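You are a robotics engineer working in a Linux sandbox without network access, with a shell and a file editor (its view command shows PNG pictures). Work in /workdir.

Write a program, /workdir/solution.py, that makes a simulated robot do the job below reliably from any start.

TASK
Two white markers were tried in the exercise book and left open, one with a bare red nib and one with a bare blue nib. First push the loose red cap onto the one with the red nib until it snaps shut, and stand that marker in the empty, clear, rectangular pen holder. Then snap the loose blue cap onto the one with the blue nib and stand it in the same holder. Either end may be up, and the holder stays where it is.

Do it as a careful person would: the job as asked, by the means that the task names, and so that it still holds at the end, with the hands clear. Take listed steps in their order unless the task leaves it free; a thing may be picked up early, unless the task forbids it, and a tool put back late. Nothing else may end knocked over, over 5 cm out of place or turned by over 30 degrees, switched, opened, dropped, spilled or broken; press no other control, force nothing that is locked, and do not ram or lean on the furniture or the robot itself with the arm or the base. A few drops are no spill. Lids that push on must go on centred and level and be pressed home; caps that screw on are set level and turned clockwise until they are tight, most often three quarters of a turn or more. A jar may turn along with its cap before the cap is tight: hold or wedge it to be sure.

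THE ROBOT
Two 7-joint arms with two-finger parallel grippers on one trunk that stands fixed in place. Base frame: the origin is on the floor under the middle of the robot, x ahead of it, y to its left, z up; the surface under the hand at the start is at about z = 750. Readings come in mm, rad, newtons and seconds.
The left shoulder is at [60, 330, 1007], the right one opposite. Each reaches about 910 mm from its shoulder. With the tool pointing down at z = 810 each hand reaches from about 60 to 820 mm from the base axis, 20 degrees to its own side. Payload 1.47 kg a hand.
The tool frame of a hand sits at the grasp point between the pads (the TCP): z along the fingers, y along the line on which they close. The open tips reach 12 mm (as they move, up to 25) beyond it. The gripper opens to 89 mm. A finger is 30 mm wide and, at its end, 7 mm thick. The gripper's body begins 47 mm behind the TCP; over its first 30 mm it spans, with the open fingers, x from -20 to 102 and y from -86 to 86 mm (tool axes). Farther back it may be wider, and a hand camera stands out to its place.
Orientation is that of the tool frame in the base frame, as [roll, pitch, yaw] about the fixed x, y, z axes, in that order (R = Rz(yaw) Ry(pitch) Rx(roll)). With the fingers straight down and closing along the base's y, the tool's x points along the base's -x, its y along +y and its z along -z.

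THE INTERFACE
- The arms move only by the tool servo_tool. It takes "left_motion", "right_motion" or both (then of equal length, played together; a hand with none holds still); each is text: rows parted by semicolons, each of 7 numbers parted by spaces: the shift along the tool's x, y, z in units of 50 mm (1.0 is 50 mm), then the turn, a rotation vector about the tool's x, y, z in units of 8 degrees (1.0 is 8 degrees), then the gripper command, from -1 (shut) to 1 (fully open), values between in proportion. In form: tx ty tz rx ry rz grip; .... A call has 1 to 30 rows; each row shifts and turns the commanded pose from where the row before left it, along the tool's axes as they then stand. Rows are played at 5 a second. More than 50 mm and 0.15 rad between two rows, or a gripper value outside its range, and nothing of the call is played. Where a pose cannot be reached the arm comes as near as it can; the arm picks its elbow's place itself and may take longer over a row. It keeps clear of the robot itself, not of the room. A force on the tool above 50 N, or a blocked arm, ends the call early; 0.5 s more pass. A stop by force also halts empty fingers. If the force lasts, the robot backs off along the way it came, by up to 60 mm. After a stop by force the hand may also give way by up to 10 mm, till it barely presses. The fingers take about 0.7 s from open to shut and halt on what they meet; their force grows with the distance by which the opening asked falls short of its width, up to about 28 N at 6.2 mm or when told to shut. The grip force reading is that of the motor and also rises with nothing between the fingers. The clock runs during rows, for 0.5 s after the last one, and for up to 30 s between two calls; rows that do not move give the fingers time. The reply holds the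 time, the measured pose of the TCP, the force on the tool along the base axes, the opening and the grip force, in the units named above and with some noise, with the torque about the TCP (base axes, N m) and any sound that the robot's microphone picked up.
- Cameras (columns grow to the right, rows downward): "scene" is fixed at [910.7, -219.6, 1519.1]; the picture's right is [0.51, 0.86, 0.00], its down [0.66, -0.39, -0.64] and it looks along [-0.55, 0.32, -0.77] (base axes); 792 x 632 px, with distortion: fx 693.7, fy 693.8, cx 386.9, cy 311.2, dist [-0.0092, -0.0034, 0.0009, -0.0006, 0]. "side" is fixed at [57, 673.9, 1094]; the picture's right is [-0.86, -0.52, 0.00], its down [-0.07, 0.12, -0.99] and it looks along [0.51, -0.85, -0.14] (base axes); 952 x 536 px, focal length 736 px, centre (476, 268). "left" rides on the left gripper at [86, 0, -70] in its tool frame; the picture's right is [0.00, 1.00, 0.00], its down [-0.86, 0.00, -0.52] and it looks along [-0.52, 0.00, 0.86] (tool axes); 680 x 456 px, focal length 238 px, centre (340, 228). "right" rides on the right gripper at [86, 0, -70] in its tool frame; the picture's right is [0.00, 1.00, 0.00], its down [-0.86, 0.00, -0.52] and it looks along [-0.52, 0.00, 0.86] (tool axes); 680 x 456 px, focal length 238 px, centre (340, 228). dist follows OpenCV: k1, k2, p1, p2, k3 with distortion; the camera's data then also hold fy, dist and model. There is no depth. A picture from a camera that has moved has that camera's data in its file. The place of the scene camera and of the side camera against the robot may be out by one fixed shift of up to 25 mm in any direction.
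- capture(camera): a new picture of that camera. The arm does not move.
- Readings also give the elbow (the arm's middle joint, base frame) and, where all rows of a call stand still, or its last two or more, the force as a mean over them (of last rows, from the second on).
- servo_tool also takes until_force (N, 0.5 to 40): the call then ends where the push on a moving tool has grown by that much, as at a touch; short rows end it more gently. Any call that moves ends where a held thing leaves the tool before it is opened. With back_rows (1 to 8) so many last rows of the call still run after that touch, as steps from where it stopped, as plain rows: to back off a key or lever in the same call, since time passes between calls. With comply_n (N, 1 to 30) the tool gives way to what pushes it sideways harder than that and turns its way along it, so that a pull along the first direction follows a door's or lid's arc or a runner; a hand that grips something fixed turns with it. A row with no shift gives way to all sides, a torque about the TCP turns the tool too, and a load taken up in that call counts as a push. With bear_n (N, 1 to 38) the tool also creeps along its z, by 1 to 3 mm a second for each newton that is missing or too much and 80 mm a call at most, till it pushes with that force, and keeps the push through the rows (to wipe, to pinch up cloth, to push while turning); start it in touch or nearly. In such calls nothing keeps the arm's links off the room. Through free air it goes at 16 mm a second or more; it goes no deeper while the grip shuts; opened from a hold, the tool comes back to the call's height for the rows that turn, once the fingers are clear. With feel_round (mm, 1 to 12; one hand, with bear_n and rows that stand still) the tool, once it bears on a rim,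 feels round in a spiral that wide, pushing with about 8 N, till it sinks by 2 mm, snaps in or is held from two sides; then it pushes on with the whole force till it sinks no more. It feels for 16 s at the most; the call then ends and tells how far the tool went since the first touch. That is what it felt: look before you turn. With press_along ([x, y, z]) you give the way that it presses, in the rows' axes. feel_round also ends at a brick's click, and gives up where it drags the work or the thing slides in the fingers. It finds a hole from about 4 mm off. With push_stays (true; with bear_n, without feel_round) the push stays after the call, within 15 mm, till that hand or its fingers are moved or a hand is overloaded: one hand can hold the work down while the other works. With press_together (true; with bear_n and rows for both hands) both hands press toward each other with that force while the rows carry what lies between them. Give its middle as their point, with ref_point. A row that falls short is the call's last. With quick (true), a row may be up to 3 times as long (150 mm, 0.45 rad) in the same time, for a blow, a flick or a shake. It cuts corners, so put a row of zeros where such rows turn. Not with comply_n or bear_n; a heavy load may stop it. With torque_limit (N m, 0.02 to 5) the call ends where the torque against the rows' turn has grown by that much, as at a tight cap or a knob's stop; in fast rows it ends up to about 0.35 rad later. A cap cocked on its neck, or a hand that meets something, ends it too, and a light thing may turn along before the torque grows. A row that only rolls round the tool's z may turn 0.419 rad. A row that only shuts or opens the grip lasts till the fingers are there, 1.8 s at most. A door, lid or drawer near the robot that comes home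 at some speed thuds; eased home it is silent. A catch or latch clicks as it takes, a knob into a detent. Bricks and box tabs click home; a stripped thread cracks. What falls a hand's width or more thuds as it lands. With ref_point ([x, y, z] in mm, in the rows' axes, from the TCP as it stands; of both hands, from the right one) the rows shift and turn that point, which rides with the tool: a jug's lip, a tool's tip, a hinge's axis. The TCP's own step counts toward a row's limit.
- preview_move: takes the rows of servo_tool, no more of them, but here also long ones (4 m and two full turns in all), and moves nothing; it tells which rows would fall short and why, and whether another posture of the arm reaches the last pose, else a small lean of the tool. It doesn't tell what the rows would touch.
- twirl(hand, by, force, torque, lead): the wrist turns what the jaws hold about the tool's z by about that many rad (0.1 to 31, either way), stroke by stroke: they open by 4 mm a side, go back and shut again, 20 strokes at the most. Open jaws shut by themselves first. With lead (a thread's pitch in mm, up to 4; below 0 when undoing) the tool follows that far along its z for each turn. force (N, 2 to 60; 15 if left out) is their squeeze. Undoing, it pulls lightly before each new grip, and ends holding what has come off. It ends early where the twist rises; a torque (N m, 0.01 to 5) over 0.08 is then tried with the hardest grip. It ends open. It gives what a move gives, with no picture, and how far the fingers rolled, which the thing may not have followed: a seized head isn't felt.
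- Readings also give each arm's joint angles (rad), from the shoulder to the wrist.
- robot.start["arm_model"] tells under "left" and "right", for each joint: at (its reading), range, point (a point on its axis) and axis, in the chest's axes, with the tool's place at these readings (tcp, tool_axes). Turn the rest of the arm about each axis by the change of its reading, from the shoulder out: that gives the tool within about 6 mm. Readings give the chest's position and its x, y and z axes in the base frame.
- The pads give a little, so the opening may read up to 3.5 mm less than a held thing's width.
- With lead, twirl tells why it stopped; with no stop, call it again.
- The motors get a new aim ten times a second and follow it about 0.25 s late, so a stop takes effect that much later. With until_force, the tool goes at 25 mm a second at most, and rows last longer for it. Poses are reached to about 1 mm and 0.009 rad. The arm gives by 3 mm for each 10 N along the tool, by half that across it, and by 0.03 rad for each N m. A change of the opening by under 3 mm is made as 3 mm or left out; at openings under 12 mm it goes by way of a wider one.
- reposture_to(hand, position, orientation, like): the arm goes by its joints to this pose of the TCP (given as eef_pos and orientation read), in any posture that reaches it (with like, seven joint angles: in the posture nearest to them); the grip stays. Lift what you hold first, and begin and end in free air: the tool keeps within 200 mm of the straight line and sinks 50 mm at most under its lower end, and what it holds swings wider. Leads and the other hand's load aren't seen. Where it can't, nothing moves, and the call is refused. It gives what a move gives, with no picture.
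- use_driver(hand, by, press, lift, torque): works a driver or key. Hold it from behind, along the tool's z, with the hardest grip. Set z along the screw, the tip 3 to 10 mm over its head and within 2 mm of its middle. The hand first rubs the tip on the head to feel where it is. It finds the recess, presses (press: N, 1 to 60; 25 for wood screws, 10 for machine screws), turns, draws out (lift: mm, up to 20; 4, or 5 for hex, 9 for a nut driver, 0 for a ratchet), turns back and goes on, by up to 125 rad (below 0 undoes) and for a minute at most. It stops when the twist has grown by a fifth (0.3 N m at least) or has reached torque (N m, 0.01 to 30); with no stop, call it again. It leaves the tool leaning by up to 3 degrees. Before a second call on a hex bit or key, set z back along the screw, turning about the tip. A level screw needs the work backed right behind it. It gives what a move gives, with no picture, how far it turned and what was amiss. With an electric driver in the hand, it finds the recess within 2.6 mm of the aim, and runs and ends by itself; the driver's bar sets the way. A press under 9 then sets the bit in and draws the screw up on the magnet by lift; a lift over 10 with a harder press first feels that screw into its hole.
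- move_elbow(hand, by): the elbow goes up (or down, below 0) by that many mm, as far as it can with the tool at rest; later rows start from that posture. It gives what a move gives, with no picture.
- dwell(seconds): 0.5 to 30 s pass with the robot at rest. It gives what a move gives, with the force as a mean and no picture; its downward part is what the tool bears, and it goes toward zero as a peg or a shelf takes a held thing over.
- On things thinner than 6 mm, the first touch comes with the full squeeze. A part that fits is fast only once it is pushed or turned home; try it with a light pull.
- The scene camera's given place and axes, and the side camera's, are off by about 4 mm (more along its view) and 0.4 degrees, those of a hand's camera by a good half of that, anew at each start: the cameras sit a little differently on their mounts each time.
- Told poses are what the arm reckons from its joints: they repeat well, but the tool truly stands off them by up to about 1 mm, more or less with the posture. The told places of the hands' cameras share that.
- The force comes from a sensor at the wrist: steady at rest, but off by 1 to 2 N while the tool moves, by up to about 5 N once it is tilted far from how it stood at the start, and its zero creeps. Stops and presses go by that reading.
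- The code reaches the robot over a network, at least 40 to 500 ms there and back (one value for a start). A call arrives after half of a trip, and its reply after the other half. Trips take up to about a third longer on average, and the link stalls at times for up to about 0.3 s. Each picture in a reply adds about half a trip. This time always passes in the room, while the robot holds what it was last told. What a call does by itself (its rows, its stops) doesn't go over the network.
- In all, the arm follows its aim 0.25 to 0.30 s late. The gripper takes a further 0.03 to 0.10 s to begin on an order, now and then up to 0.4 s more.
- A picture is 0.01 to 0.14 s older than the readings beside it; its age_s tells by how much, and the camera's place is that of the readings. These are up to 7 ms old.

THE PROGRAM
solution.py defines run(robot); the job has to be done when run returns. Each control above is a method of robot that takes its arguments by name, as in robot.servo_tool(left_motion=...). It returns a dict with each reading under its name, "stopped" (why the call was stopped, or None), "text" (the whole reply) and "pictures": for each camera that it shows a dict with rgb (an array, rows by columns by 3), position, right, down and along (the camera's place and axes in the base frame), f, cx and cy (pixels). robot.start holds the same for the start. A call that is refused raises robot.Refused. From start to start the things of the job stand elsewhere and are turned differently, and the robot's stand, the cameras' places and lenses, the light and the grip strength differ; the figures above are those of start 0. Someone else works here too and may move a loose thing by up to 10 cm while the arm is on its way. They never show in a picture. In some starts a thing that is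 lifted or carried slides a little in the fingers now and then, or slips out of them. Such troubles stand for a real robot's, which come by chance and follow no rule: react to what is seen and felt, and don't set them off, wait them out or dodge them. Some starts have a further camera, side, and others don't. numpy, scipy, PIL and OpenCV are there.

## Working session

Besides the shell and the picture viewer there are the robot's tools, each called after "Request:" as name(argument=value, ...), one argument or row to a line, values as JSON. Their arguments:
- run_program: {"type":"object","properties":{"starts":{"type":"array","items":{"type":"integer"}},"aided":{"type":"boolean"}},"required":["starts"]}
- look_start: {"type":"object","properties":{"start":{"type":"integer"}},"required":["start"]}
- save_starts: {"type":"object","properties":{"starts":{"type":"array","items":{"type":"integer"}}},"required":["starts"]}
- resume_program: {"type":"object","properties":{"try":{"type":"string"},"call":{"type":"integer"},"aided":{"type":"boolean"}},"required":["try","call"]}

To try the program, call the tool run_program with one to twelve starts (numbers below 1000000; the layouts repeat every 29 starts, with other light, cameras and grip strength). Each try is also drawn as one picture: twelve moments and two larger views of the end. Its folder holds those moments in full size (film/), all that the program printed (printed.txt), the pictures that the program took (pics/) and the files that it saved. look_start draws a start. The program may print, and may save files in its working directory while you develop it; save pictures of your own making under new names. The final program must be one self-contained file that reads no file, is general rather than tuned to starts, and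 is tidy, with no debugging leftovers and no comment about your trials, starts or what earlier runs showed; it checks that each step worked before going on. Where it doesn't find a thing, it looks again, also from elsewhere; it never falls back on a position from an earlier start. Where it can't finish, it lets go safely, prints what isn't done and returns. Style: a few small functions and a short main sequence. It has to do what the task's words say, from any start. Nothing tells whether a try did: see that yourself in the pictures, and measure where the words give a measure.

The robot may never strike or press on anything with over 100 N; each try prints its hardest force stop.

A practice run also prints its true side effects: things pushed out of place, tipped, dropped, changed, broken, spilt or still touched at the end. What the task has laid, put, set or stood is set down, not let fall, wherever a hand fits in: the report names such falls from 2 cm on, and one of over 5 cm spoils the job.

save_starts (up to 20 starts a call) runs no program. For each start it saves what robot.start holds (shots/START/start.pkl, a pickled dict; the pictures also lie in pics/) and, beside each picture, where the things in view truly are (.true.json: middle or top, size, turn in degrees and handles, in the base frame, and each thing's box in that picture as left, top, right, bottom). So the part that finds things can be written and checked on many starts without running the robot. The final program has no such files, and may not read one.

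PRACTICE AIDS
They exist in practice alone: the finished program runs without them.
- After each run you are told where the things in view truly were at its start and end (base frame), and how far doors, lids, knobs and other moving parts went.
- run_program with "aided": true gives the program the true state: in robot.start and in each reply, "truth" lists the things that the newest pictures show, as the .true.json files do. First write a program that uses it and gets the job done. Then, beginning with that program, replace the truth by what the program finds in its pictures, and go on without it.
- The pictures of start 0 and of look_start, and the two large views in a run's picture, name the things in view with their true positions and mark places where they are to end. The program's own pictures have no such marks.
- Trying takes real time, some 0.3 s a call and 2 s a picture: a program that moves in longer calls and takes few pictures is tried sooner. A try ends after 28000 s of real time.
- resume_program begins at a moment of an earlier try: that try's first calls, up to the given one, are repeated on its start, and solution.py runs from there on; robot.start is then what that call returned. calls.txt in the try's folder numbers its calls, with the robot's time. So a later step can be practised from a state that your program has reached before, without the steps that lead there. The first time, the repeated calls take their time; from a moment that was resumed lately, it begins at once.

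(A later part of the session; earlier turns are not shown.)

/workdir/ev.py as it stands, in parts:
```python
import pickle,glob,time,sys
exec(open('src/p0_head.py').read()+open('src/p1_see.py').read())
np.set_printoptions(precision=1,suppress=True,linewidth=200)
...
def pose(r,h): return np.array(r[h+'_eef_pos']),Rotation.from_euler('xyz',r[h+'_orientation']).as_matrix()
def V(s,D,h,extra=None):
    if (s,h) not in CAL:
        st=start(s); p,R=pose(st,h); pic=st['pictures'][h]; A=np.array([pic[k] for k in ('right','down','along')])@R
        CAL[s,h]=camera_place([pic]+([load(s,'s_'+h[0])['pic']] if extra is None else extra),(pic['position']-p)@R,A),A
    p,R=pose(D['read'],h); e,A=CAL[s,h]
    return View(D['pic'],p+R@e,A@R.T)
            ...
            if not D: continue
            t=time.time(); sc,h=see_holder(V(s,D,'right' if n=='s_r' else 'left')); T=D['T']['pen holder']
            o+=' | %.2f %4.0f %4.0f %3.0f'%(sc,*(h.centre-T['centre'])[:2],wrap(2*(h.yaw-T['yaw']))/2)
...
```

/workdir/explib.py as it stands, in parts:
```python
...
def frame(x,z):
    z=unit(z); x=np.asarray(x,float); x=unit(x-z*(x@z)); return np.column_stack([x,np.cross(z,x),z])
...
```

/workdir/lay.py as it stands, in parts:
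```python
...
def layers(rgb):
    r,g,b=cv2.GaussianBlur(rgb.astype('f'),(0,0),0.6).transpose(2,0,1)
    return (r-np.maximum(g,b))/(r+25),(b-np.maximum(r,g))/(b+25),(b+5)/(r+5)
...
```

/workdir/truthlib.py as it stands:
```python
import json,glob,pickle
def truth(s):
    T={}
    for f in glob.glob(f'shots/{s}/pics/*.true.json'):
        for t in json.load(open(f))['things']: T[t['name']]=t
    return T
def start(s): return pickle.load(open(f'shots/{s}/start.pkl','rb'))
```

View /workdir/v/a.png

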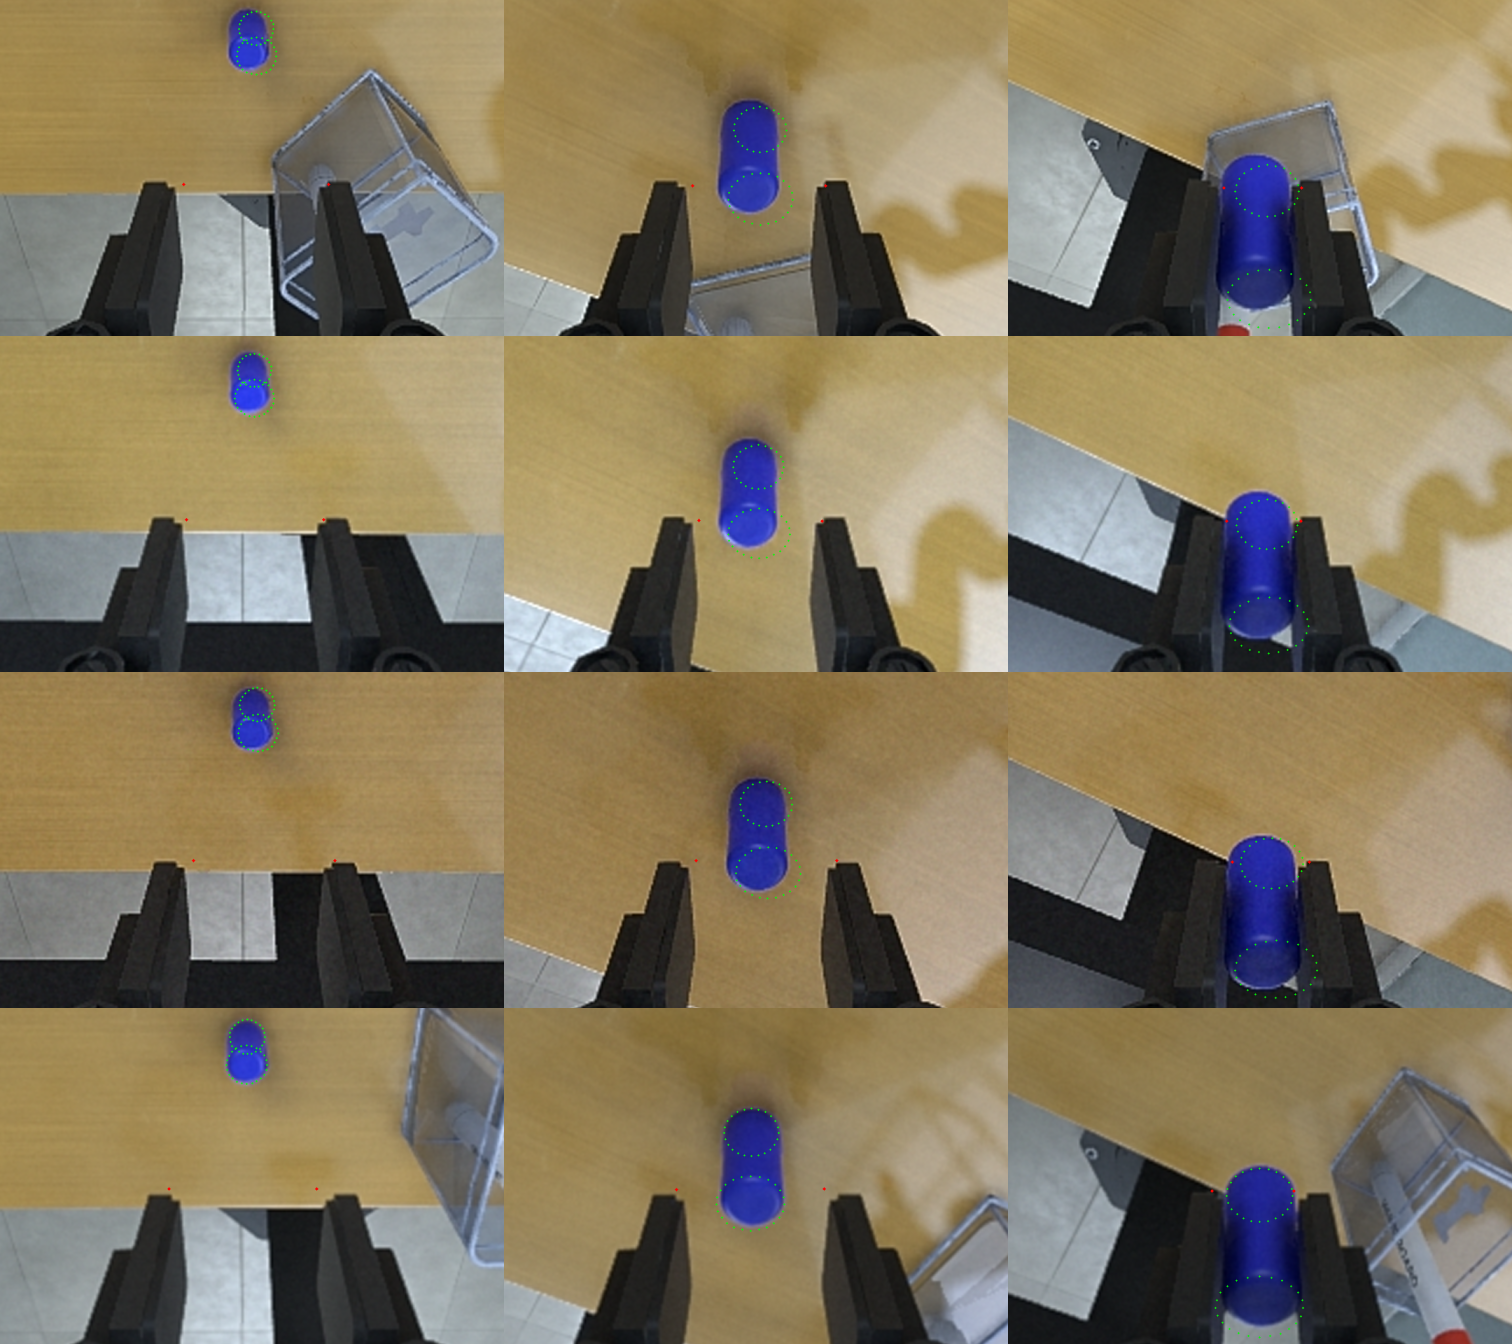

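```bash
cd /workdir/src; cp p0_head.py old_p0.py; cp p1_see.py old_p1.py; sed -i "s#src/p0_head.py#src/old_p0.py#; s#src/p1_see.py#src/old_p1.py#" ../ev.py
cat > p0_head.py <<'E'
"""Snap the loose caps onto two markers and stand the markers in the pen holder.

One hand stands a marker nib up on the desk.  The other sets the cap on it,
presses it home and carries the marker by its cap into the holder.
Lengths are in mm, angles in degrees and places in the robot's base frame.
"""
from collections import namedtuple
from itertools import combinations, product

import cv2
import numpy as np
from scipy.spatial.transform import Rotation

UP = np.array([0.0, 0.0, 1.0])
DESK = 750.0
SAFE = DESK + 165               # hands and their loads travel above this height
GAP = 32.0                      # opening of the jaws around a marker or cap
HOLDER_HALF = np.array([42.0, 27.5])
HOLDER_RIM = DESK + 102

# Outlines as (distance from the marker's rear end or the cap's mouth, radius).
OUTLINES = {
    "red": dict(barrel=((0, 6), (7, 8), (117, 8)), nose=((119, 5.5), (122, 5.5), (134, 2.3)),
                nib=((134, 2), (138, 2), (141, 1)), cap=((0, 8), (12, 8), (14, 5.8), (36, 5.6))),
    "blue": dict(barrel=((0, 7), (5, 9), (94, 9)), nose=((96, 6.2), (100, 6.2), (113, 2.5)),
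                 nib=((113, 2.2), (117, 2), (120, 1)), cap=((0, 9.2), (37, 8.6), (39, 7))),
}

Rod = namedtuple("Rod", "foot axis")        # a marker's rear end or a cap's mouth, and its axis
Box = namedtuple("Box", "foot yaw")         # the middle of the holder's bottom, and its long side


class Trouble(Exception):
    """A step did not work out."""


# ---------------------------------------------------------------- geometry

def unit(vector):
    return vector / np.linalg.norm(vector)


def heading(angle):
    return np.array([np.cos(np.radians(angle)), np.sin(np.radians(angle)), 0.0])


def azimuth(vector):
    return np.degrees(np.arctan2(vector[1], vector[0]))


def wrap(angle):
    return (angle + 180) % 360 - 180


def at_height(point, z):
    return np.array([point[0], point[1], z], float)


def along(rod, distance):
    return rod.foot + distance * rod.axis


def posture(yaw, tilt=0, roll=0, up=UP):
    """Fingers pointing against `up` with the camera toward yaw, then tipped forward and sideways."""
    lean = Rotation.align_vectors([up], [UP])[0]
    return (lean * Rotation.from_euler("ZXY", [yaw, 180 + roll, tilt], degrees=True)).as_matrix()


def hand_shape():
    """Points that fill a hand with its jaws at GAP: fingers, links, body, wrist and camera."""
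    w = GAP / 2
    boxes = [(-15, 15, w, w + 7, 15, 25), (-15, 15, w, w + 14, -15, 15), (-15, 15, w, w + 32, -32, -15),
             (-12, 12, w, w + 53, -62, -34), (-22, 22, 0, 52, -70, -47), (-38, 38, 0, 52, -160, -70),
             (-50, 50, 0, 50, -290, -160), (-58, -35, 0, 21, -124, -84), (68, 104, 0, 15, -98, -65)]
    half = [point for box in boxes for point in product(
        *(np.linspace(low, high, int((high - low) / 14) + 2) for low, high in zip(box[::2], box[1::2])))]
    return np.vstack([half, np.multiply(half, (1, -1, 1))])


HAND = hand_shape()


E
cat > p1_see.py <<'E'
# ---------------------------------------------------------------- seeing

def ramp(values, low, high):
    return np.clip((values - low) / (high - low), 0, 1)


def sample(image, pixels):
    """The image's mean over each row of pixels."""
    return cv2.remap(image, pixels.astype("float32"), None, cv2.INTER_LINEAR).mean(1)


def climb(score, start, steps):
    """Hill-climb with ever finer steps; gives the best score and its parameters."""
    place = np.array(start, float)
    best = score(place)
    for scale in (1, 0.5, 0.25, 0.125):
        for _ in range(15):
            trials = [place + sign * scale * step for step in np.diag(steps) for sign in (1, -1)]
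            scores = [score(trial) for trial in trials]
            if max(scores) <= best:
                break
            best, place = max(scores), trials[np.argmax(scores)]
    return best, place


def best_of(guesses):
    return max(guesses, key=lambda guess: guess[0], default=(0.0, None))


class View:
    """A picture split into layers: red, blue, pale (not wood) and thin pale lines."""

    def __init__(self, picture, eye, axes):
        self.eye, self.axes = eye, axes
        self.f, self.centre = picture["f"], np.array([picture["cx"], picture["cy"]])
        r, g, b = cv2.GaussianBlur(picture["rgb"].astype("float32"), (0, 0), 0.6).transpose(2, 0, 1)
        red = ramp((r - np.maximum(g, b)) / (r + 25), 0.22, 0.52)
        blue = ramp((b - np.maximum(r, g)) / (b + 25), 0.2, 0.5)
        lines = cv2.morphologyEx(ramp((b + 5) / (r + 5), 0.4, 1.2), cv2.MORPH_TOPHAT, np.ones((9, 9)))
        self.layers = {"red": red, "blue": blue, "pale": ramp((b + 5) / (g + 5), 0.6, 1.0),
                       "lines": ramp(lines, 0.03, 0.3)}
        self.lit = (np.maximum(r, b) > 70) | (red + blue > 0.2)

    def pixels(self, points):
        seen = (points - self.eye) @ self.axes.T
        return self.centre + self.f * seen[..., :2] / np.maximum(seen[..., 2:], 1)

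    def patches(self, colour, z, area):
        """Where patches of a colour and of roughly this area lie within reach, if at height z."""
        _, _, stats, middles = cv2.connectedComponentsWithStats((self.layers[colour] > 0.3).astype("uint8"))
        for pixel, count in zip(middles[1:], stats[1:, cv2.CC_STAT_AREA]):
            ray = np.append((pixel - self.centre) / self.f, 1) @ self.axes
            depth = (z - self.eye[2]) / min(ray[2], -1e-3)
            point, size = self.eye + depth * ray, count * (depth / self.f) ** 2 / np.linalg.norm(ray)
            if 250 < point[0] < 800 and abs(point[1]) < 550 and 0.12 < size / area < 3.5:
                yield point

    def contrast(self, layer, outline, rod):
        """How much more of a layer lies inside a round thing's outline than just around it."""
        across = unit(np.cross(rod.axis, [0.6, 0.4, 1.0]))
        turns = np.linspace(0, 2 * np.pi, 16, endpoint=False)[:, None]
        circle = np.cos(turns) * across + np.sin(turns) * np.cross(rod.axis, across)
        rings = self.pixels(np.array([along(rod, s) + radius * circle for s, radius in outline]))
        low = np.maximum(rings.min((0, 1)).astype(int) - 4, 0)
        high = np.minimum(rings.max((0, 1)).astype(int) + 6, self.lit.shape[::-1])
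        if min(high - low) < 9 or np.abs(rings).max() > 3000:
            return 0.0
        fine = np.zeros((high - low)[::-1] * 3, "uint8")
        corners = np.round((rings - low) * 3 + 1).astype("int32")
        for pair in zip(corners, corners[1:]):
            cv2.fillConvexPoly(fine, cv2.convexHull(np.vstack(pair)), 255)
        inside = cv2.resize(fine, high - low, interpolation=cv2.INTER_AREA) / np.float32(255)
        around = cv2.dilate(inside, np.ones((7, 7))) - inside
        window = np.s_[low[1]:high[1], low[0]:high[0]]
        values, lit = self.layers[layer][window], self.lit[window]
        within = (values * lit * inside).sum() / max((lit * inside).sum(), 0.4 * inside.sum(), 1)
        without = (values * lit * around).sum() / max((lit * around).sum(), 1)
        return (within - without) / (1 - 0.6 * without)


def camera_place(pictures, told, axes):
    """Where a hand's camera really sits (tool frame), going by the tips of its wide open fingers."""
    edges = [((x, 44.4, 12), (0, -0.6, 0)) for x in range(-12, 13, 4)]
    edges += [((15, y, 12), (0.4, 0, 0.4)) for y in range(46, 51)]
    points, outward = np.vstack([edges, np.multiply(edges, (1, -1, 1))]).transpose(1, 0, 2)
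    bright = sum(np.log(picture["rgb"][..., 0].astype("float32") + 20) for picture in pictures)
    shifts = np.mgrid[-7:7:0.5, -7:7:0.5, -11:11:0.6].reshape(3, -1).T @ axes
    view = View(pictures[0], told, axes)
    step = (sample(bright, view.pixels(points + outward - shifts[:, None]))
            - sample(bright, view.pixels(points - outward - shifts[:, None])))
    return told + shifts[step > step.max() - 0.02 * np.ptp(step)].mean(0)


class Piece:
    """A marker or cap.  Its parts are (weight, layer, outline), the coloured one last."""

    def __init__(self, name, parts, sure, grips):
        self.name, self.parts, self.sure, self.grips = name, parts, sure, grips
        _, self.colour, outline = parts[-1]
        self.radius = max(radius for _, radius in parts[0][2])
        self.length = outline[-1][0]
        self.mark = (outline[0][0] + self.length) / 2
        self.area = (self.length - outline[0][0]) * 2 * outline[0][1]
        self.is_cap = len(parts) == 1
        self.place = None

    def match(self, view, rod):
        """How well all the parts show at this place, from 0 to 1."""
        return np.prod([max(view.contrast(layer, outline, rod), 0.01) ** weight
                        for weight, layer, outline in self.parts])

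    def fit(self, view, rod_at, starts, steps):
        def score(numbers):
            return self.match(view, rod_at(numbers))
        best, numbers = climb(score, max(starts, key=score), steps)
        return best, rod_at(numbers)

    def guesses(self, view):
        """Scored places where the piece may be lying on the desk or, if a cap, standing."""
        def lying(p):
            return Rod(at_height(p, DESK + self.radius) - self.mark * heading(p[2]), heading(p[2]))

        for x, y, _ in view.patches(self.colour, DESK + self.radius, self.area):
            for half in (0, 180):
                yield self.fit(view, lying, [(x, y, half + a) for a in range(0, 180, 6)], (2, 2, 2))
        if self.is_cap:
            for x, y, _ in view.patches(self.colour, DESK + self.mark, self.area):
                yield self.fit(view, lambda p: Rod(at_height(p, DESK), UP), [(x, y)], (2, 2))


class Pen:
    """The marker and the cap of one colour, apart and together."""

    def __init__(self, colour, barrel, nose, nib, cap):
        self.seat = barrel[-1][0]
        body, grips = (0.5, "pale", barrel), [nib[-1][0] - s for s in (48, 42, 54)]
        self.marker = Piece(f"{colour} marker", (body, (0.3, "pale", nose), (0.2, colour, nib)), 0.33, grips)
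        self.cap = Piece(f"{colour} cap", ((1, colour, cap),), 0.6, [22])
        seated = [(self.seat + s, radius) for s, radius in cap]
        self.whole = Piece(f"capped {colour} marker", (body, (0.5, colour, seated)), 0.5, grips)
        self.snapped = False


class Holder:
    """The clear pen holder, which shows only by its edges."""

    name, sure, place = "pen holder", 0.5, None

    @staticmethod
    def match(view, lines, feet, yaw):
        corners = [heading(yaw) * a * (HOLDER_HALF[0] - 1.5) + heading(yaw + 90) * b * (HOLDER_HALF[1] - 1.5)
                   for a, b in ((1, 1), (1, -1), (-1, -1), (-1, 1))]
        low, high = 2 * UP, (HOLDER_RIM - DESK - 1) * UP
        edges = [(a + z, b + z) for a, b in zip(corners, np.roll(corners, 1, 0)) for z in (low, high, high)]
        edges += [(a + low, a + high) for a in corners]
        points = np.vstack([np.linspace(a, b, 7)[1:-1] for a, b in edges])
        return sample(lines, view.pixels(feet[:, None] + points))

    def guesses(self, view):
        """Scored places where the holder may be standing."""
        lines = view.layers["lines"]
        soft = cv2.GaussianBlur(lines, (0, 0), 2) - cv2.GaussianBlur(lines, (0, 0), 8)
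        sharp = soft + lines
        grid = np.mgrid[250:800:5, -400:500:5, DESK:DESK + 1].reshape(3, -1).T
        for yaw in range(0, 180, 10):
            x, y, _ = grid[self.match(view, soft, grid, yaw).argmax()]
            best, p = climb(lambda p: self.match(view, sharp, at_height(p, DESK)[None], p[2])[0],
                            (x, y, yaw), (3, 3, 4))
            yield best, Box(at_height(p, DESK), p[2])


E
cat > p2_hand.py <<'E'
# ---------------------------------------------------------------- moving

class Hand:
    """One arm with its gripper, its camera and the piece that it holds."""

    def __init__(self, robot, readings, side):
        self.robot, self.readings, self.side = robot, readings, side
        self.sign = 1 if side == "left" else -1
        self.shoulder = np.add(readings["arm_model"][side]["point"][0], readings["chest position"])
        picture = readings["pictures"][side]
        self.eye = (picture["position"] - self.pos) @ self.rot
        self.eye_axes = np.array([picture[key] for key in ("right", "down", "along")]) @ self.rot
        self.grip, self.heard = 1.0, ""
        self.piece = self.load = self.taken_at = None

    def read(self, name):
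        return np.array(self.readings[f"{self.side}_{name}"], float)

    @property
    def pos(self):
        return self.read("eef_pos")

    @property
    def rot(self):
        return Rotation.from_euler("xyz", self.read("orientation")).as_matrix()

    @property
    def yaw(self):
        return azimuth(self.rot[:, 1]) + 90

    @property
    def carried(self):
        return Rod(self.pos + self.rot @ self.load.foot, self.rot @ self.load.axis)

    def bearing(self, point):
        return azimuth(point - self.shoulder)

    def distance(self, point):
        return np.linalg.norm((point - self.shoulder)[:2])

    def points(self, pos, rot):
        """Points that fill the hand and its load at a pose."""
        load = [along(self.load, s) for s in np.linspace(0, self.piece.length, 12)] if self.piece else []
        return pos + np.vstack([HAND, *load]) @ rot.T

    def raised(self, pos, *rots):
        """The place at or above pos from which nothing hangs below the safe height."""
        return pos + UP * max(0, *(SAFE - self.points(pos, rot)[:, 2].min() for rot in rots))

    def pose_for(self, rod, yaw):
        """The pose that stands the load at rod; the fingers never point upward for it."""
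        tilt = np.degrees(np.arctan2(self.load.axis[0], -self.load.axis[2]))
        rot = posture(yaw, min(tilt, 90), up=rod.axis)
        return rod.foot - rot @ self.load.foot, rot

    def turns(self, pos, rot, count):
        """Orientations on the way to a pose, turning the way round that the wrist allows."""
        middle = self.bearing(self.pos) + self.sign * np.degrees(self.read("joint angles")[6]) / 2
        first = middle + wrap(self.yaw - middle)
        last = self.bearing(pos) + wrap(azimuth(rot[:, 1]) + 90 - self.bearing(pos))
        tipped = posture(first).T @ self.rot
        rest = Rotation.from_matrix(tipped.T @ posture(last).T @ rot).as_rotvec()
        count = max(count, int((np.radians(abs(last - first)) + np.linalg.norm(rest)) / 0.14) + 1)
        return [posture(first + (last - first) * t) @ tipped @ Rotation.from_rotvec(rest * t).as_matrix()
                for t in np.linspace(0, 1, count + 1)]

    def rows(self, pos, rot, step):
        rots = self.turns(pos, rot, int(np.linalg.norm(pos - self.pos) / step) + 1)
        shift = (pos - self.pos) / (len(rots) - 1)
        return [[*(shift @ a / 50), *(Rotation.from_matrix(a.T @ b).as_rotvec(degrees=True) / 8)]
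                for a, b in zip(rots, rots[1:])]

    def motion(self, rows):
        return {f"{self.side}_motion": ";".join(" ".join(f"{v:.5f}" for v in (*row, self.grip)) for row in rows)}

    def within_reach(self, pos, rot):
        """Whether the arm gets there without stretching its elbow out."""
        wrist = pos - 247 * rot[:, 2] - self.shoulder
        return np.linalg.norm(wrist - 76 * unit(wrist - (wrist @ rot[:, 2]) * rot[:, 2])) < 632

    def gets_to(self, pos, rot):
        rows = self.rows(pos, rot, 100)
        rows = rows if len(rows) <= 30 else np.add(rows[:len(rows) // 2 * 2:2], rows[1::2])
        return f"{self.side} hand would fall short" not in self.robot.preview_move(**self.motion(rows))

    def play(self, rows, **options):
        """Play rows; gives True if a touch that was asked for ended them."""
        for first in range(0, len(rows), 30):
            reply = self.robot.servo_tool(**self.motion(rows[first:first + 30]), **options)
            self.readings.update(reply)
            self.heard += str(reply.get("heard", ""))
            self.check_load()
            if reply["stopped"] and options and "as was asked" in reply["stopped"]:
                return True
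            if reply["stopped"]:
                raise Trouble(reply["stopped"])
        return False

    def check_load(self):
        if self.piece and self.read("opening") < 8:
            piece, self.piece = self.piece, None
            piece.place = Rod(at_height(self.pos, DESK), UP)
            raise Trouble(f"the {piece.name} slipped out of the {self.side} hand")

    def move(self, pos, rot=None):
        self.play(self.rows(pos, self.rot if rot is None else rot, 40) + [[0] * 6])

    def feel(self, pos, rot=None, step=5, force=6):
        """Move gently; gives True if something was touched on the way."""
        return self.play(self.rows(pos, self.rot if rot is None else rot, step), until_force=force)

    def approach(self, pos, rot=None):
        if self.feel(pos, rot):
            raise Trouble(f"the {self.side} hand met something on its way")

    def travel(self, pos, rot):
        """Go up, across at the safe height and gently down to a pose."""
        rots = self.turns(pos, rot, 4)
        start, above = self.raised(self.pos, *rots), self.raised(pos, rot)
        if start[2] > self.pos[2] + 2:
            self.move(start)
        self.move(self.raised(pos, *rots), rot)
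        if self.pos[2] > above[2] + 3:
            self.move(above, rot)
        if above[2] > pos[2]:
            self.approach(pos, rot)

    def park(self):
        self.travel(np.array([520, self.sign * 330, SAFE + 45]), posture(-self.sign * 60))

    def jaws(self, opening):
        self.grip = opening / 44.5 - 1
        self.play([[0] * 6])

    def grab(self, piece, rod):
        """Shut the jaws on a piece, which they bring into their middle plane."""
        self.jaws(0)
        if not 10 < self.read("opening") < 22:
            self.jaws(GAP)
            raise Trouble(f"the {self.side} hand did not get hold of the {piece.name}")
        self.load = Rod((rod.foot - self.pos) @ self.rot * (1, 0, 1), unit(rod.axis @ self.rot * (1, 0, 1)))
        self.piece, self.taken_at, piece.place = piece, (self.pos, self.rot), None

    def release(self):
        self.piece = None
        self.jaws(GAP)

    def press(self, way, limit):
        """Push on in small steps up to a force; gives True once a snap has been heard."""
        unloaded = self.read("wrist_force")
        for _ in range(25):
            if "snap" in self.heard or (unloaded - self.read("wrist_force")) @ way > limit:
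                break
            self.play([[*(1.2 * way @ self.rot / 50), 0, 0, 0]])
        return "snap" in self.heard

    def picture(self):
        return self.robot.capture(camera=self.side)["pictures"][self.side]

    def look(self):
        return View(self.picture(), self.pos + self.rot @ self.eye, self.eye_axes @ self.rot.T)

    def hover(self, point):
        """Bring the camera straight over a point, or as near as the arm reaches."""
        yaw = self.bearing(point)
        reach = np.clip(self.distance(point) - 57, 280, 690)
        if not self.piece:
            self.jaws(89)
        self.travel(at_height(self.shoulder + reach * heading(yaw), SAFE + 45), posture(yaw, 20))

    def refit(self, view):
        """Correct how the load sits in the jaws from another camera's view; gives the change."""
        before = self.carried
        pos, rot, piece = self.pos, self.rot, self.piece

        def slid(p):
            axis = Rotation.from_rotvec(p[2] * rot[:, 1], degrees=True).apply(before.axis)
            return Rod(along(before, piece.mark) + rot @ (p[0], 0, p[1]) - piece.mark * axis, axis)

        starts = product(range(-15, 16, 3), range(-15, 16, 3), range(-16, 17, 8))
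        score, rod = piece.fit(view, slid, starts, (1.5, 1.5, 3))
        if score < piece.sure * 0.6:
            raise Trouble(f"the {piece.name} is not seen in the {self.side} hand")
        self.load = Rod((rod.foot - pos) @ rot, rod.axis @ rot)
        return max(np.linalg.norm(along(rod, s) - along(before, s)) for s in (0, piece.length))


E
cat > p3_job.py <<'E'
# ---------------------------------------------------------------- the job

def grip_standing(cap, yaw, tilt):
    """The pose that takes a standing cap with the fingertips 14 mm above its mouth."""
    rot = posture(yaw, tilt, up=cap.axis)
    height = 14 + 11 * np.cos(np.radians(tilt)) + 15 * abs(np.sin(np.radians(tilt)))
    return along(cap, height) - 14 * rot[:, 2], rot


def grips(piece, rod):
    """Ways to take a piece from the desk, as (cost, pos, rot)."""
    if rod.axis[2] > 0.5:
        for yaw, tilt in product(range(-180, 180, 15), (0, 15, -15, 30, -30)):
            yield abs(tilt) / 7 + abs(yaw) / 60, *grip_standing(rod, yaw, tilt)
        return
    tilts = (-30,) if piece.is_cap else (0, 8, 16)
    for (rank, spot), tilt, roll, skew in product(enumerate(piece.grips), tilts, (0, 7, -7), (0, 10, -10)):
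        rot = posture(azimuth(rod.axis) + skew, tilt, roll)
        pos = along(rod, spot) - 18 * rot[:, 2]
        pos[2] = DESK + 1.5 - (HAND @ rot[2]).min()
        yield rank / 2 + abs(tilt) / 3 + abs(roll) / 2 + abs(skew) / 2, pos, rot


class Job:
    """What is known of the desk, and the steps of the work."""

    def __init__(self, robot):
        readings = dict(robot.start)
        self.hands = [Hand(robot, readings, side) for side in ("right", "left")]
        self.steady, self.capper = self.hands
        self.pens = [Pen(colour, **outlines) for colour, outlines in OUTLINES.items()]
        self.holder = Holder()
        self.bare = []          # places that are known to be on the desk
        self.filled = []        # where caps stand out of the holder, from its foot

    def survey(self, robot):
        """Look over the desk with both hands, after gauging their cameras."""
        views = []
        for hand in self.hands:
            hand.park()
        for hand in self.hands:
            hand.hover(np.array([540, hand.sign * 100, DESK]))
            hand.eye = camera_place([robot.start["pictures"][hand.side], hand.picture()], hand.eye, hand.eye_axes)
            views.append(hand.look())
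            hand.park()
        for thing in [self.holder] + [piece for pen in self.pens for piece in (pen.marker, pen.cap)]:
            score, place = best_of(guess for view in views for guess in thing.guesses(view))
            if score > 0.7 * thing.sure:
                thing.place = place
                self.bare += [at_height(place.foot, DESK)] * (thing is not self.holder)

    def find(self, thing):
        """Look where a thing was last, then all over the desk, until it is seen from close by."""
        spots = [np.array([x, y, DESK]) for x in (520, 400, 650) for y in (0, 200, -200)]
        for spot in ([self.middle(thing, thing.place)] if thing.place else []) + spots:
            for _ in range(2):
                score, place = best_of(thing.guesses(self.look_at(spot)))
                if score < 0.6 * thing.sure:
                    break
                looked_at, spot = spot, self.middle(thing, place)
                if score > thing.sure and np.linalg.norm(spot - looked_at) < 70:
                    thing.place = place
                    return place
        raise Trouble(f"the {thing.name} is not found")

    @staticmethod
    def middle(thing, place):
        return at_height(along(place, thing.length / 2) if isinstance(place, Rod) else place.foot, DESK)

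    def look_at(self, spot):
        """A view from above by the handier hand; the other keeps out of its way."""
        hand, other = sorted(self.hands, key=lambda h: h.distance(spot) + 300 * bool(h.piece))
        self.clear_away(other)
        hand.hover(spot)
        return hand.look()

    @staticmethod
    def clear_away(hand):
        if hand.sign * hand.pos[1] < 320 or hand.pos[2] < SAFE:
            hand.park()

    def room(self, points, but):
        """The least distance from these points to the holder and to the pieces."""
        box = self.holder.place
        local = np.abs((points - box.foot) @ np.column_stack([heading(box.yaw), heading(box.yaw + 90)]))
        outside = np.column_stack([local - HOLDER_HALF, points[:, 2] - HOLDER_RIM])
        room = np.linalg.norm(np.maximum(outside, 0), axis=1).min()
        rods = [(piece.place, piece.length) for pen in self.pens for piece in (pen.marker, pen.cap, pen.whole)
                if piece.place and piece is not but]
        rods += [(Rod(box.foot + top - 40 * UP, UP), 60) for top in self.filled]
        for rod, length in rods:
            nearest = along(rod, np.clip((points - rod.foot) @ rod.axis, 0, length)[:, None])
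            room = min(room, np.linalg.norm(points - nearest, axis=1).min() - 9)
        return room

    def choose(self, hand, options, wanted, but=None):
        """Of (cost, pos, rot) options, the cheapest reachable pose with about `wanted` mm of room."""
        rated = []
        for cost, pos, rot in options:
            twist = wrap(azimuth(rot[:, 1]) + 90 - hand.bearing(pos))
            if abs(twist) < 171 and hand.within_reach(hand.raised(pos, rot), rot):
                room = self.room(hand.points(pos, rot), but)
                if room > wanted / 8:
                    rated.append((cost - min(room, wanted), pos, rot))
        for _, pos, rot in sorted(rated, key=lambda option: option[0])[:20]:
            if hand.gets_to(hand.raised(pos, rot), rot):
                return pos, rot
        raise Trouble(f"the {hand.side} hand has no room")

    def pick(self, hand, piece):
        """Take a piece from where it was found, after a last look from just above it."""
        rod = piece.place
        self.clear_away(next(other for other in self.hands if other is not hand))
        pos, rot = self.choose(hand, grips(piece, rod), 14, piece)
        hand.jaws(GAP)
        hand.travel(pos + 35 * UP, rot)
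        score, seen = best_of(guess for guess in piece.guesses(hand.look()) if guess[1].axis @ rod.axis > 0.98)
        if score < 0.6 * piece.sure or np.linalg.norm(seen.foot - rod.foot) > 12:
            raise Trouble(f"the {piece.name} is no longer where it was")
        shift = along(seen, piece.grips[0]) - along(rod, piece.grips[0])
        hand.approach(pos + shift + 30 * UP)
        hand.approach(pos + shift, rot)
        hand.grab(piece, seen)
        self.bare.append(at_height(seen.foot, DESK))

    def stand_up(self, hand):
        """Stand the hand's load on a free spot of the desk that the other hand reaches too."""
        spots = [a + (b - a) * t for a, b in combinations(self.bare[:6], 2) for t in np.linspace(0, 1, 9)]
        centre = np.mean(self.bare, 0)
        options = [(np.linalg.norm(spot - centre) / 20 + abs(turn - 60) / 5,
                    *hand.pose_for(Rod(spot + 2 * UP, UP), hand.bearing(spot) - hand.sign * turn))
                   for spot, turn in product(spots or self.bare, (48, 60, 72, 84))
                   if self.capper.distance(spot) < 620]
        pos, rot = self.choose(hand, options, 50)
        hand.travel(pos + 18 * UP, rot)
        if not hand.feel(pos - 18 * UP, step=1.5, force=4):
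            raise Trouble(f"the {hand.piece.name} did not touch the desk")
        return at_height(hand.carried.foot, DESK)

    def fetch_marker(self, pen):
        """Share out the work between the hands and pick the marker up."""
        piece, goal = (pen.whole, self.holder) if pen.snapped else (pen.marker, pen.cap)
        spot = self.middle(piece, self.find(piece))
        if goal.place and not self.capper.piece:
            self.steady, self.capper = min((self.hands, self.hands[::-1]), key=lambda pair: max(
                pair[0].distance(spot), pair[1].distance(goal.place.foot) - 120 * pen.snapped))
        self.pick(self.steady, piece)

    def fetch_cap(self, cap):
        """Pick the cap up, after standing it on its mouth if it lies on its side."""
        if self.find(cap).axis[2] < 0.5:
            self.pick(self.capper, cap)
            cap.place = Rod(self.stand_up(self.capper), UP)
            self.capper.release()
            if self.find(cap).axis[2] < 0.5:
                raise Trouble(f"the {cap.name} fell over")
        self.pick(self.capper, cap)

    def put_cap_on(self, pen, yaw):
        """Line the cap up with the nib, slide it on and press it home."""
        steady, capper = self.steady, self.capper
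        for _ in range(3):
            marker = steady.carried
            beside = along(marker, pen.marker.length + 22) - 15 * heading(yaw)
            capper.travel(*capper.pose_for(Rod(beside, marker.axis), yaw))
            if max(steady.refit(capper.look()), capper.refit(steady.look())) < 4:
                break
        marker = steady.carried
        capper.move(*capper.pose_for(Rod(along(marker, pen.marker.length + 8), marker.axis), yaw))
        capper.heard = ""
        capper.feel(*capper.pose_for(Rod(along(marker, pen.seat - 8), marker.axis), yaw), step=1.5, force=5)
        if (capper.carried.foot - marker.foot) @ marker.axis > pen.seat + 9:
            raise Trouble(f"the {pen.cap.name} does not slide over the nib")
        pen.snapped = capper.press(-marker.axis, 8)
        mouth = capper.carried.foot
        capper.release()
        capper.move(capper.pos + 42 * marker.axis)
        if not pen.snapped:
            top = mouth + pen.cap.length * marker.axis
            capper.move(top + 40 * marker.axis, posture(yaw, up=marker.axis))
            capper.jaws(0)
            capper.feel(top + 15 * marker.axis, step=1.5, force=5)
            pen.snapped = capper.press(-marker.axis, 34)
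            capper.move(top + 42 * marker.axis)
        if pen.snapped:
            steady.piece = pen.whole

    def hand_over(self, pen, yaw):
        """Take the standing marker by its cap; a cap that has not snapped is taken off again."""
        steady, capper = self.steady, self.capper
        marker = steady.carried
        cap = Rod(along(marker, pen.seat), marker.axis)
        tilt = np.clip((capper.distance(self.holder.place.foot) - 500) / 5, 15, 45)
        pos, rot = grip_standing(cap, yaw, tilt)
        capper.jaws(GAP)
        capper.travel(pos + 40 * marker.axis, rot)
        capper.approach(pos)
        if not pen.snapped:
            capper.grab(pen.cap, cap)
            capper.approach(pos + 40 * marker.axis)
            raise Trouble(f"the {pen.cap.name} did not snap shut")
        capper.grab(pen.whole, marker)
        steady.release()
        steady.move(steady.pos - 60 * steady.rot[:, 2])

    def slot(self):
        """Where in the holder the next marker stands, and how it leans into its corner."""
        box = self.holder.place
        away = -self.filled[0] if self.filled else box.foot - self.capper.shoulder
        end, side = (np.copysign(1, away @ heading(a)) * heading(a) for a in (box.yaw, box.yaw + 90))
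        return box.foot + 20 * end, unit(99 * UP + 10 * end + 14 * side)

    def stand_in_holder(self, pen):
        """Lower the marker to the holder's floor, lean it into a corner and let go."""
        capper, watcher = self.capper, self.steady
        foot, _ = self.slot()
        over = Rod(at_height(foot, SAFE), UP)
        _, rot = self.choose(capper, [(abs(turn) / 10, *capper.pose_for(over, capper.bearing(foot) + turn))
                                      for turn in range(-60, 61, 15)], 8)
        self.clear_away(watcher)
        capper.travel(*capper.pose_for(over, azimuth(rot[:, 1]) + 90))
        yaw = watcher.bearing(foot) - watcher.sign * 50
        watcher.jaws(89)
        watcher.travel(at_height(foot - 160 * heading(yaw), SAFE + 60), posture(yaw, 70))
        views = capper.look(), watcher.look()
        capper.refit(views[1])
        score, box = best_of(guess for view in views for guess in self.holder.guesses(view))
        if score < 0.7 * self.holder.sure or np.linalg.norm(box.foot - self.holder.place.foot) > 25:
            raise Trouble("the holder is no longer where it was")
        self.holder.place = box
        (foot, lean), yaw = self.slot(), capper.yaw
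        capper.move(*capper.pose_for(Rod(at_height(foot, SAFE), UP), yaw))
        capper.approach(*capper.pose_for(Rod(foot + 35 * UP, UP), yaw))
        if not capper.feel(*capper.pose_for(Rod(foot - 6 * UP, UP), yaw), step=1.5, force=3):
            raise Trouble(f"the {pen.whole.name} did not reach the holder's floor")
        capper.feel(*capper.pose_for(Rod(capper.carried.foot + 2 * UP, lean), yaw), step=2, force=4)
        capper.release()
        capper.move(capper.pos + 50 * lean)
        pen.whole.place = Rod(foot, UP)

    def in_holder(self, pen):
        """Where this pen's cap is seen standing out of the holder, from its foot; None if it is not."""
        foot = self.find(self.holder).foot
        view = self.look_at(foot)
        tops = [top - foot for top in view.patches(pen.cap.colour, DESK + pen.whole.mark, pen.cap.area)]
        return next((top for top in tops if np.linalg.norm(top[:2]) < 70), None)

    def attempt(self, pen):
        """Carry the work on one pen on from wherever it stands."""
        self.find(self.holder)
        if self.capper.piece is not pen.whole:
            if not self.steady.piece:
                self.fetch_marker(pen)
            if not pen.snapped and not self.capper.piece:
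                self.fetch_cap(pen.cap)
            self.clear_away(self.capper)
            self.steady.check_load()
            self.stand_up(self.steady)
            yaw = self.steady.yaw + self.steady.sign * 120
            if not pen.snapped:
                self.put_cap_on(pen, yaw)
            self.hand_over(pen, yaw)
        self.stand_in_holder(pen)

    def withdraw(self):
        for hand in (self.capper, self.steady):
            for _ in range(2):
                try:
                    hand.check_load()
                    self.clear_away(hand)
                except Trouble as trouble:
                    print(trouble)

    def finish(self, pen):
        """Cap one marker and stand it in the holder; gives True once it is seen there."""
        for _ in range(7):
            try:
                top = self.in_holder(pen) if pen.snapped and not any(h.piece for h in self.hands) else None
                if top is not None:
                    pen.whole.place = None
                    self.filled.append(top)
                    return True
                self.attempt(pen)
            except Trouble as trouble:
                print(trouble)
            self.withdraw()
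        return False

    def let_go(self):
        """Set whatever is still held down where it was taken, and get the hands clear."""
        for hand in self.hands:
            try:
                if hand.piece:
                    pos, rot = hand.taken_at
                    hand.travel(pos + 20 * UP, rot)
                    hand.feel(pos - 2 * UP, step=2, force=4)
                    hand.release()
                self.clear_away(hand)
            except Trouble as trouble:
                print(trouble)


def run(robot):
    job = Job(robot)
    job.survey(robot)
    for number, pen in enumerate(job.pens):
        if not job.finish(pen):
            for rest in job.pens[number:]:
                print(f"Not done: the {rest.marker.name} is not capped and standing in the holder.")
            break
    job.let_go()
E
cat > dbg.py <<'E'


# ================= debug wrapper
import builtins, pickle, traceback
np.set_printoptions(precision=1,suppress=True,linewidth=200)
def print(*a):
    with open('log.txt','a') as f: builtins.print(*a,file=f)
TR={}; CNT=[0]; CALLS=[0]; RB=[None]
TN={'red marker':'red whiteboard marker','blue marker':'blue big-tank marker','red cap':'red whiteboard marker cap','blue cap':'blue big-tank marker cap','capped red marker':'red whiteboard marker','capped blue marker':'blue big-tank marker','pen holder':'pen holder'}
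class Wrap:
    def __init__(s,r): s.r=r; s.start=r.start; s.Refused=r.Refused; s.clock=0
    def __getattr__(s,k):
        def f(**kw):
            out=getattr(s.r,k)(**kw); CALLS[0]+=1; s.clock=out.get('clock',s.clock)
            for t in out.get('truth',[]): TR[t['name']]=t
            if k=='servo_tool' and (out.get('heard') or (out['stopped'] and 'as was asked' not in out['stopped'])): print('    !',s.clock,out.get('heard'),out['stopped'])
            if k=='preview_move' and any('fall short' in q for q in out): print('    preview',[str(v)[:150] for q,v in out.items() if 'fall short' in q])
            return out
        return f
def terr(piece,rod):
    t=TR.get(TN[piece.name])
    if not t or rod is None: return ''
    if isinstance(rod,Box): return 'err %s %.0f'%((rod.foot-t['centre'])[:2],wrap(2*(rod.yaw-t['yaw']))/2)
    L=piece.length if 'capped' not in piece.name else (141 if 'red' in piece.name else 120)
    return 'err %s tilt %.0f/%s yaw %.0f/%s'%(along(rod,L/2)-t['centre'],np.degrees(np.arccos(np.clip(rod.axis[2],-1,1))),t['tilt'],azimuth(rod.axis),t['yaw'])
def hook(cls,name,after):
    old=getattr(cls,name)
    def new(self,*a,**k):
        r=old(self,*a,**k); after(self,r,*a,**k); return r
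    setattr(cls,name,new)
_pic=Hand.picture
def picture(self):
    p=_pic(self); self.last=p; return p
Hand.picture=picture
def _look(self,v):
    CNT[0]+=1; v.n=CNT[0]; import sys; who=sys._getframe(2).f_code.co_name
    pickle.dump(dict(pic=self.last,eye=v.eye,axes=v.axes,T=dict(TR),side=self.side,pos=self.pos,rot=self.rot,hands=[(h.pos,h.rot,h.piece and h.piece.name,h.load and tuple(h.load)) for h in JOB[0].hands]),open('v%02d_%s_%s.pkl'%(v.n,self.side[0],who.strip('<>')),'wb'))
hook(Hand,'look',_look)
_best=best_of
def best_of(g):
    g=sorted(g,key=lambda x:-x[0]); print('      v%d'%CNT[0],' '.join('%.2f'%x[0] for x in g[:3])); return _best(g)
hook(Job,'find',lambda s,r,t:print('  found',t.name,r.foot,terr(t,r)))
def _ch(s,r,h,o,w,b=None): print('  chose',h.side,r[0],Rotation.from_matrix(r[1]).as_euler('ZXY',degrees=True),'room %.0f'%s.room(h.points(*r),b))
hook(Job,'choose',_ch)
hook(Hand,'grab',lambda s,r,p,rod:print('  grab',s.side,p.name,s.read('opening'),terr(p,rod),'t',RB[0].clock,'call',CALLS[0]))
_fit=Piece.fit
def fit(self,*a):
    r=_fit(self,*a); self.lastscore=r[0]; return r
Piece.fit=fit
hook(Hand,'refit',lambda s,r,v:print('  refit',s.piece.name,'v%d score %.2f change %.1f'%(v.n,s.piece.lastscore,r),terr(s.piece,s.carried)))
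def _mv(s,r,pos,rot=None):
    e=np.linalg.norm(s.pos-pos); a=0 if rot is None else np.degrees(Rotation.from_matrix(s.rot.T@rot).magnitude())
    if e>4 or a>2: print('    short',s.side,pos,s.pos-pos,'%.1f'%a,np.round(s.read('joint angles'),2).tolist())
hook(Hand,'move',_mv)
def _feel(s,r,pos,rot=None,step=5,force=6):
    if r or step<5: print('  feel',s.side,r,'left',s.pos-pos,'foot',s.carried.foot if s.piece else '','F',s.read('wrist_force'))
    elif np.linalg.norm(s.pos-pos)>3: print('    short feel',s.side,s.pos-pos,np.round(s.read('joint angles'),2).tolist())
hook(Hand,'feel',_feel)
hook(Hand,'press',lambda s,r,w,l:print('  press',r,s.read('wrist_force'),s.pos))
hook(Job,'in_holder',lambda s,r,p:print('  in holder',r,[TR.get(TN[p.whole.name],{}).get(k) for k in('centre','tilt')],'t',RB[0].clock))
JOB=[None]
def _init(s,r,robot): JOB[0]=s
hook(Job,'__init__',_init)
_run=run
def run(robot):
    RB[0]=Wrap(robot)
    try: _run(RB[0])
    except Exception: print(traceback.format_exc())
    print('END t',RB[0].clock,'calls',CALLS[0])
E
cd ..; cat > build.sh <<'E'
#!/bin/sh
cd /workdir; cat src/p0_head.py src/p1_see.py src/p2_hand.py src/p3_job.py > core.py
for e in "$@"; do F="$F src/$e.py"; done
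cat core.py $F > solution.py; python -c "import ast;ast.parse(open('solution.py').read())" && wc -l core.py
E
chmod +x build.sh; ./build.sh dbg
```

```text
751 core.py
```

Request:
run_program(
  starts=[0],
  aided=true,
)

```text
start 0: the program ran to its end; ended at 421 s after 252 calls; force stops 0; side effects: none; picture: runs/012_start0/film.png
truly, at the start (base frame, mm): red whiteboard marker middle [570.0, -141.0, 758.0], turned 117.0 degrees; pen holder middle [581.0, 85.0, 801.0], turned 178.0 degrees; blue big-tank marker middle [483.0, -70.0, 759.0], turned 86.0 degrees; blue big-tank marker cap middle [480.0, 169.0, 769.0], turned -90.0 degrees; red whiteboard marker cap middle [600.0, 200.0, 768.0], turned -90.0 degrees
truly, at the end (base frame, mm): red whiteboard marker middle [610.0, 72.0, 824.0], turned -84.0 degrees; pen holder middle [582.0, 85.0, 801.0], turned 178.0 degrees; blue big-tank marker middle [557.0, 95.0, 814.0], turned -88.0 degrees; blue big-tank marker cap middle [552.0, 103.0, 865.0], turned -122.0 degrees; scale tare key middle [723.0, 335.0, 766.0], slid to -0.0 (shut 0.0, open 2.0); red whiteboard marker cap middle [617.0, 60.0, 886.0], turned -113.0 degrees; scale power key middle [738.0, 446.0, 766.0], slid to -0.0 (shut 0.0, open 2.0); charging pad middle [700.0, -485.0, 754.0], turned -90.0 degrees; right desk drawer middle [579.0, -170.0, 652.0], slid to 0.0 (shut 0.0, open 320.0); desk scale middle [806.0, 379.0, 759.0], turned -98.0 degrees; charging pad lead middle [800.0, -529.0, 752.0]; exercise book's left page middle [789.0, 99.0, 754.0], its own corners [[677.0, 154.0, 753.0], [694.0, 17.0, 752.0], [902.0, 44.0, 752.0], [885.0, 180.0, 756.0]], 100% lying open; exercise book cover middle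 [790.0, 97.0, 752.0], turned to 0.0 degrees (shut 180.0, open 0.0)
truly, parts that move: right desk drawer slides from 0 (shut) to 320 (open) mm: 0 at the start, 0 to 0 on the way, 0 at the end; scale tare key slides from 0 (shut) to 2 (open) mm: -0 at the start, -0 to -0 on the way, -0 at the end; scale power key slides from 0 (shut) to 2 (open) mm: -0 at the start, -0 to -0 on the way, -0 at the end; left desk drawer slides from 0 (shut) to 320 (open) mm: 0 at the start, 0 to 0 on the way, 0 at the end; exercise book cover turns from 180 (shut) to 0 (open) degrees: 0 at the start, 0 to 0 on the way, 0 at the end; thumb stick turns from 0 (shut) to 20 (open) degrees: 0 at the start, 0 to 0 on the way, 0 at the end
```

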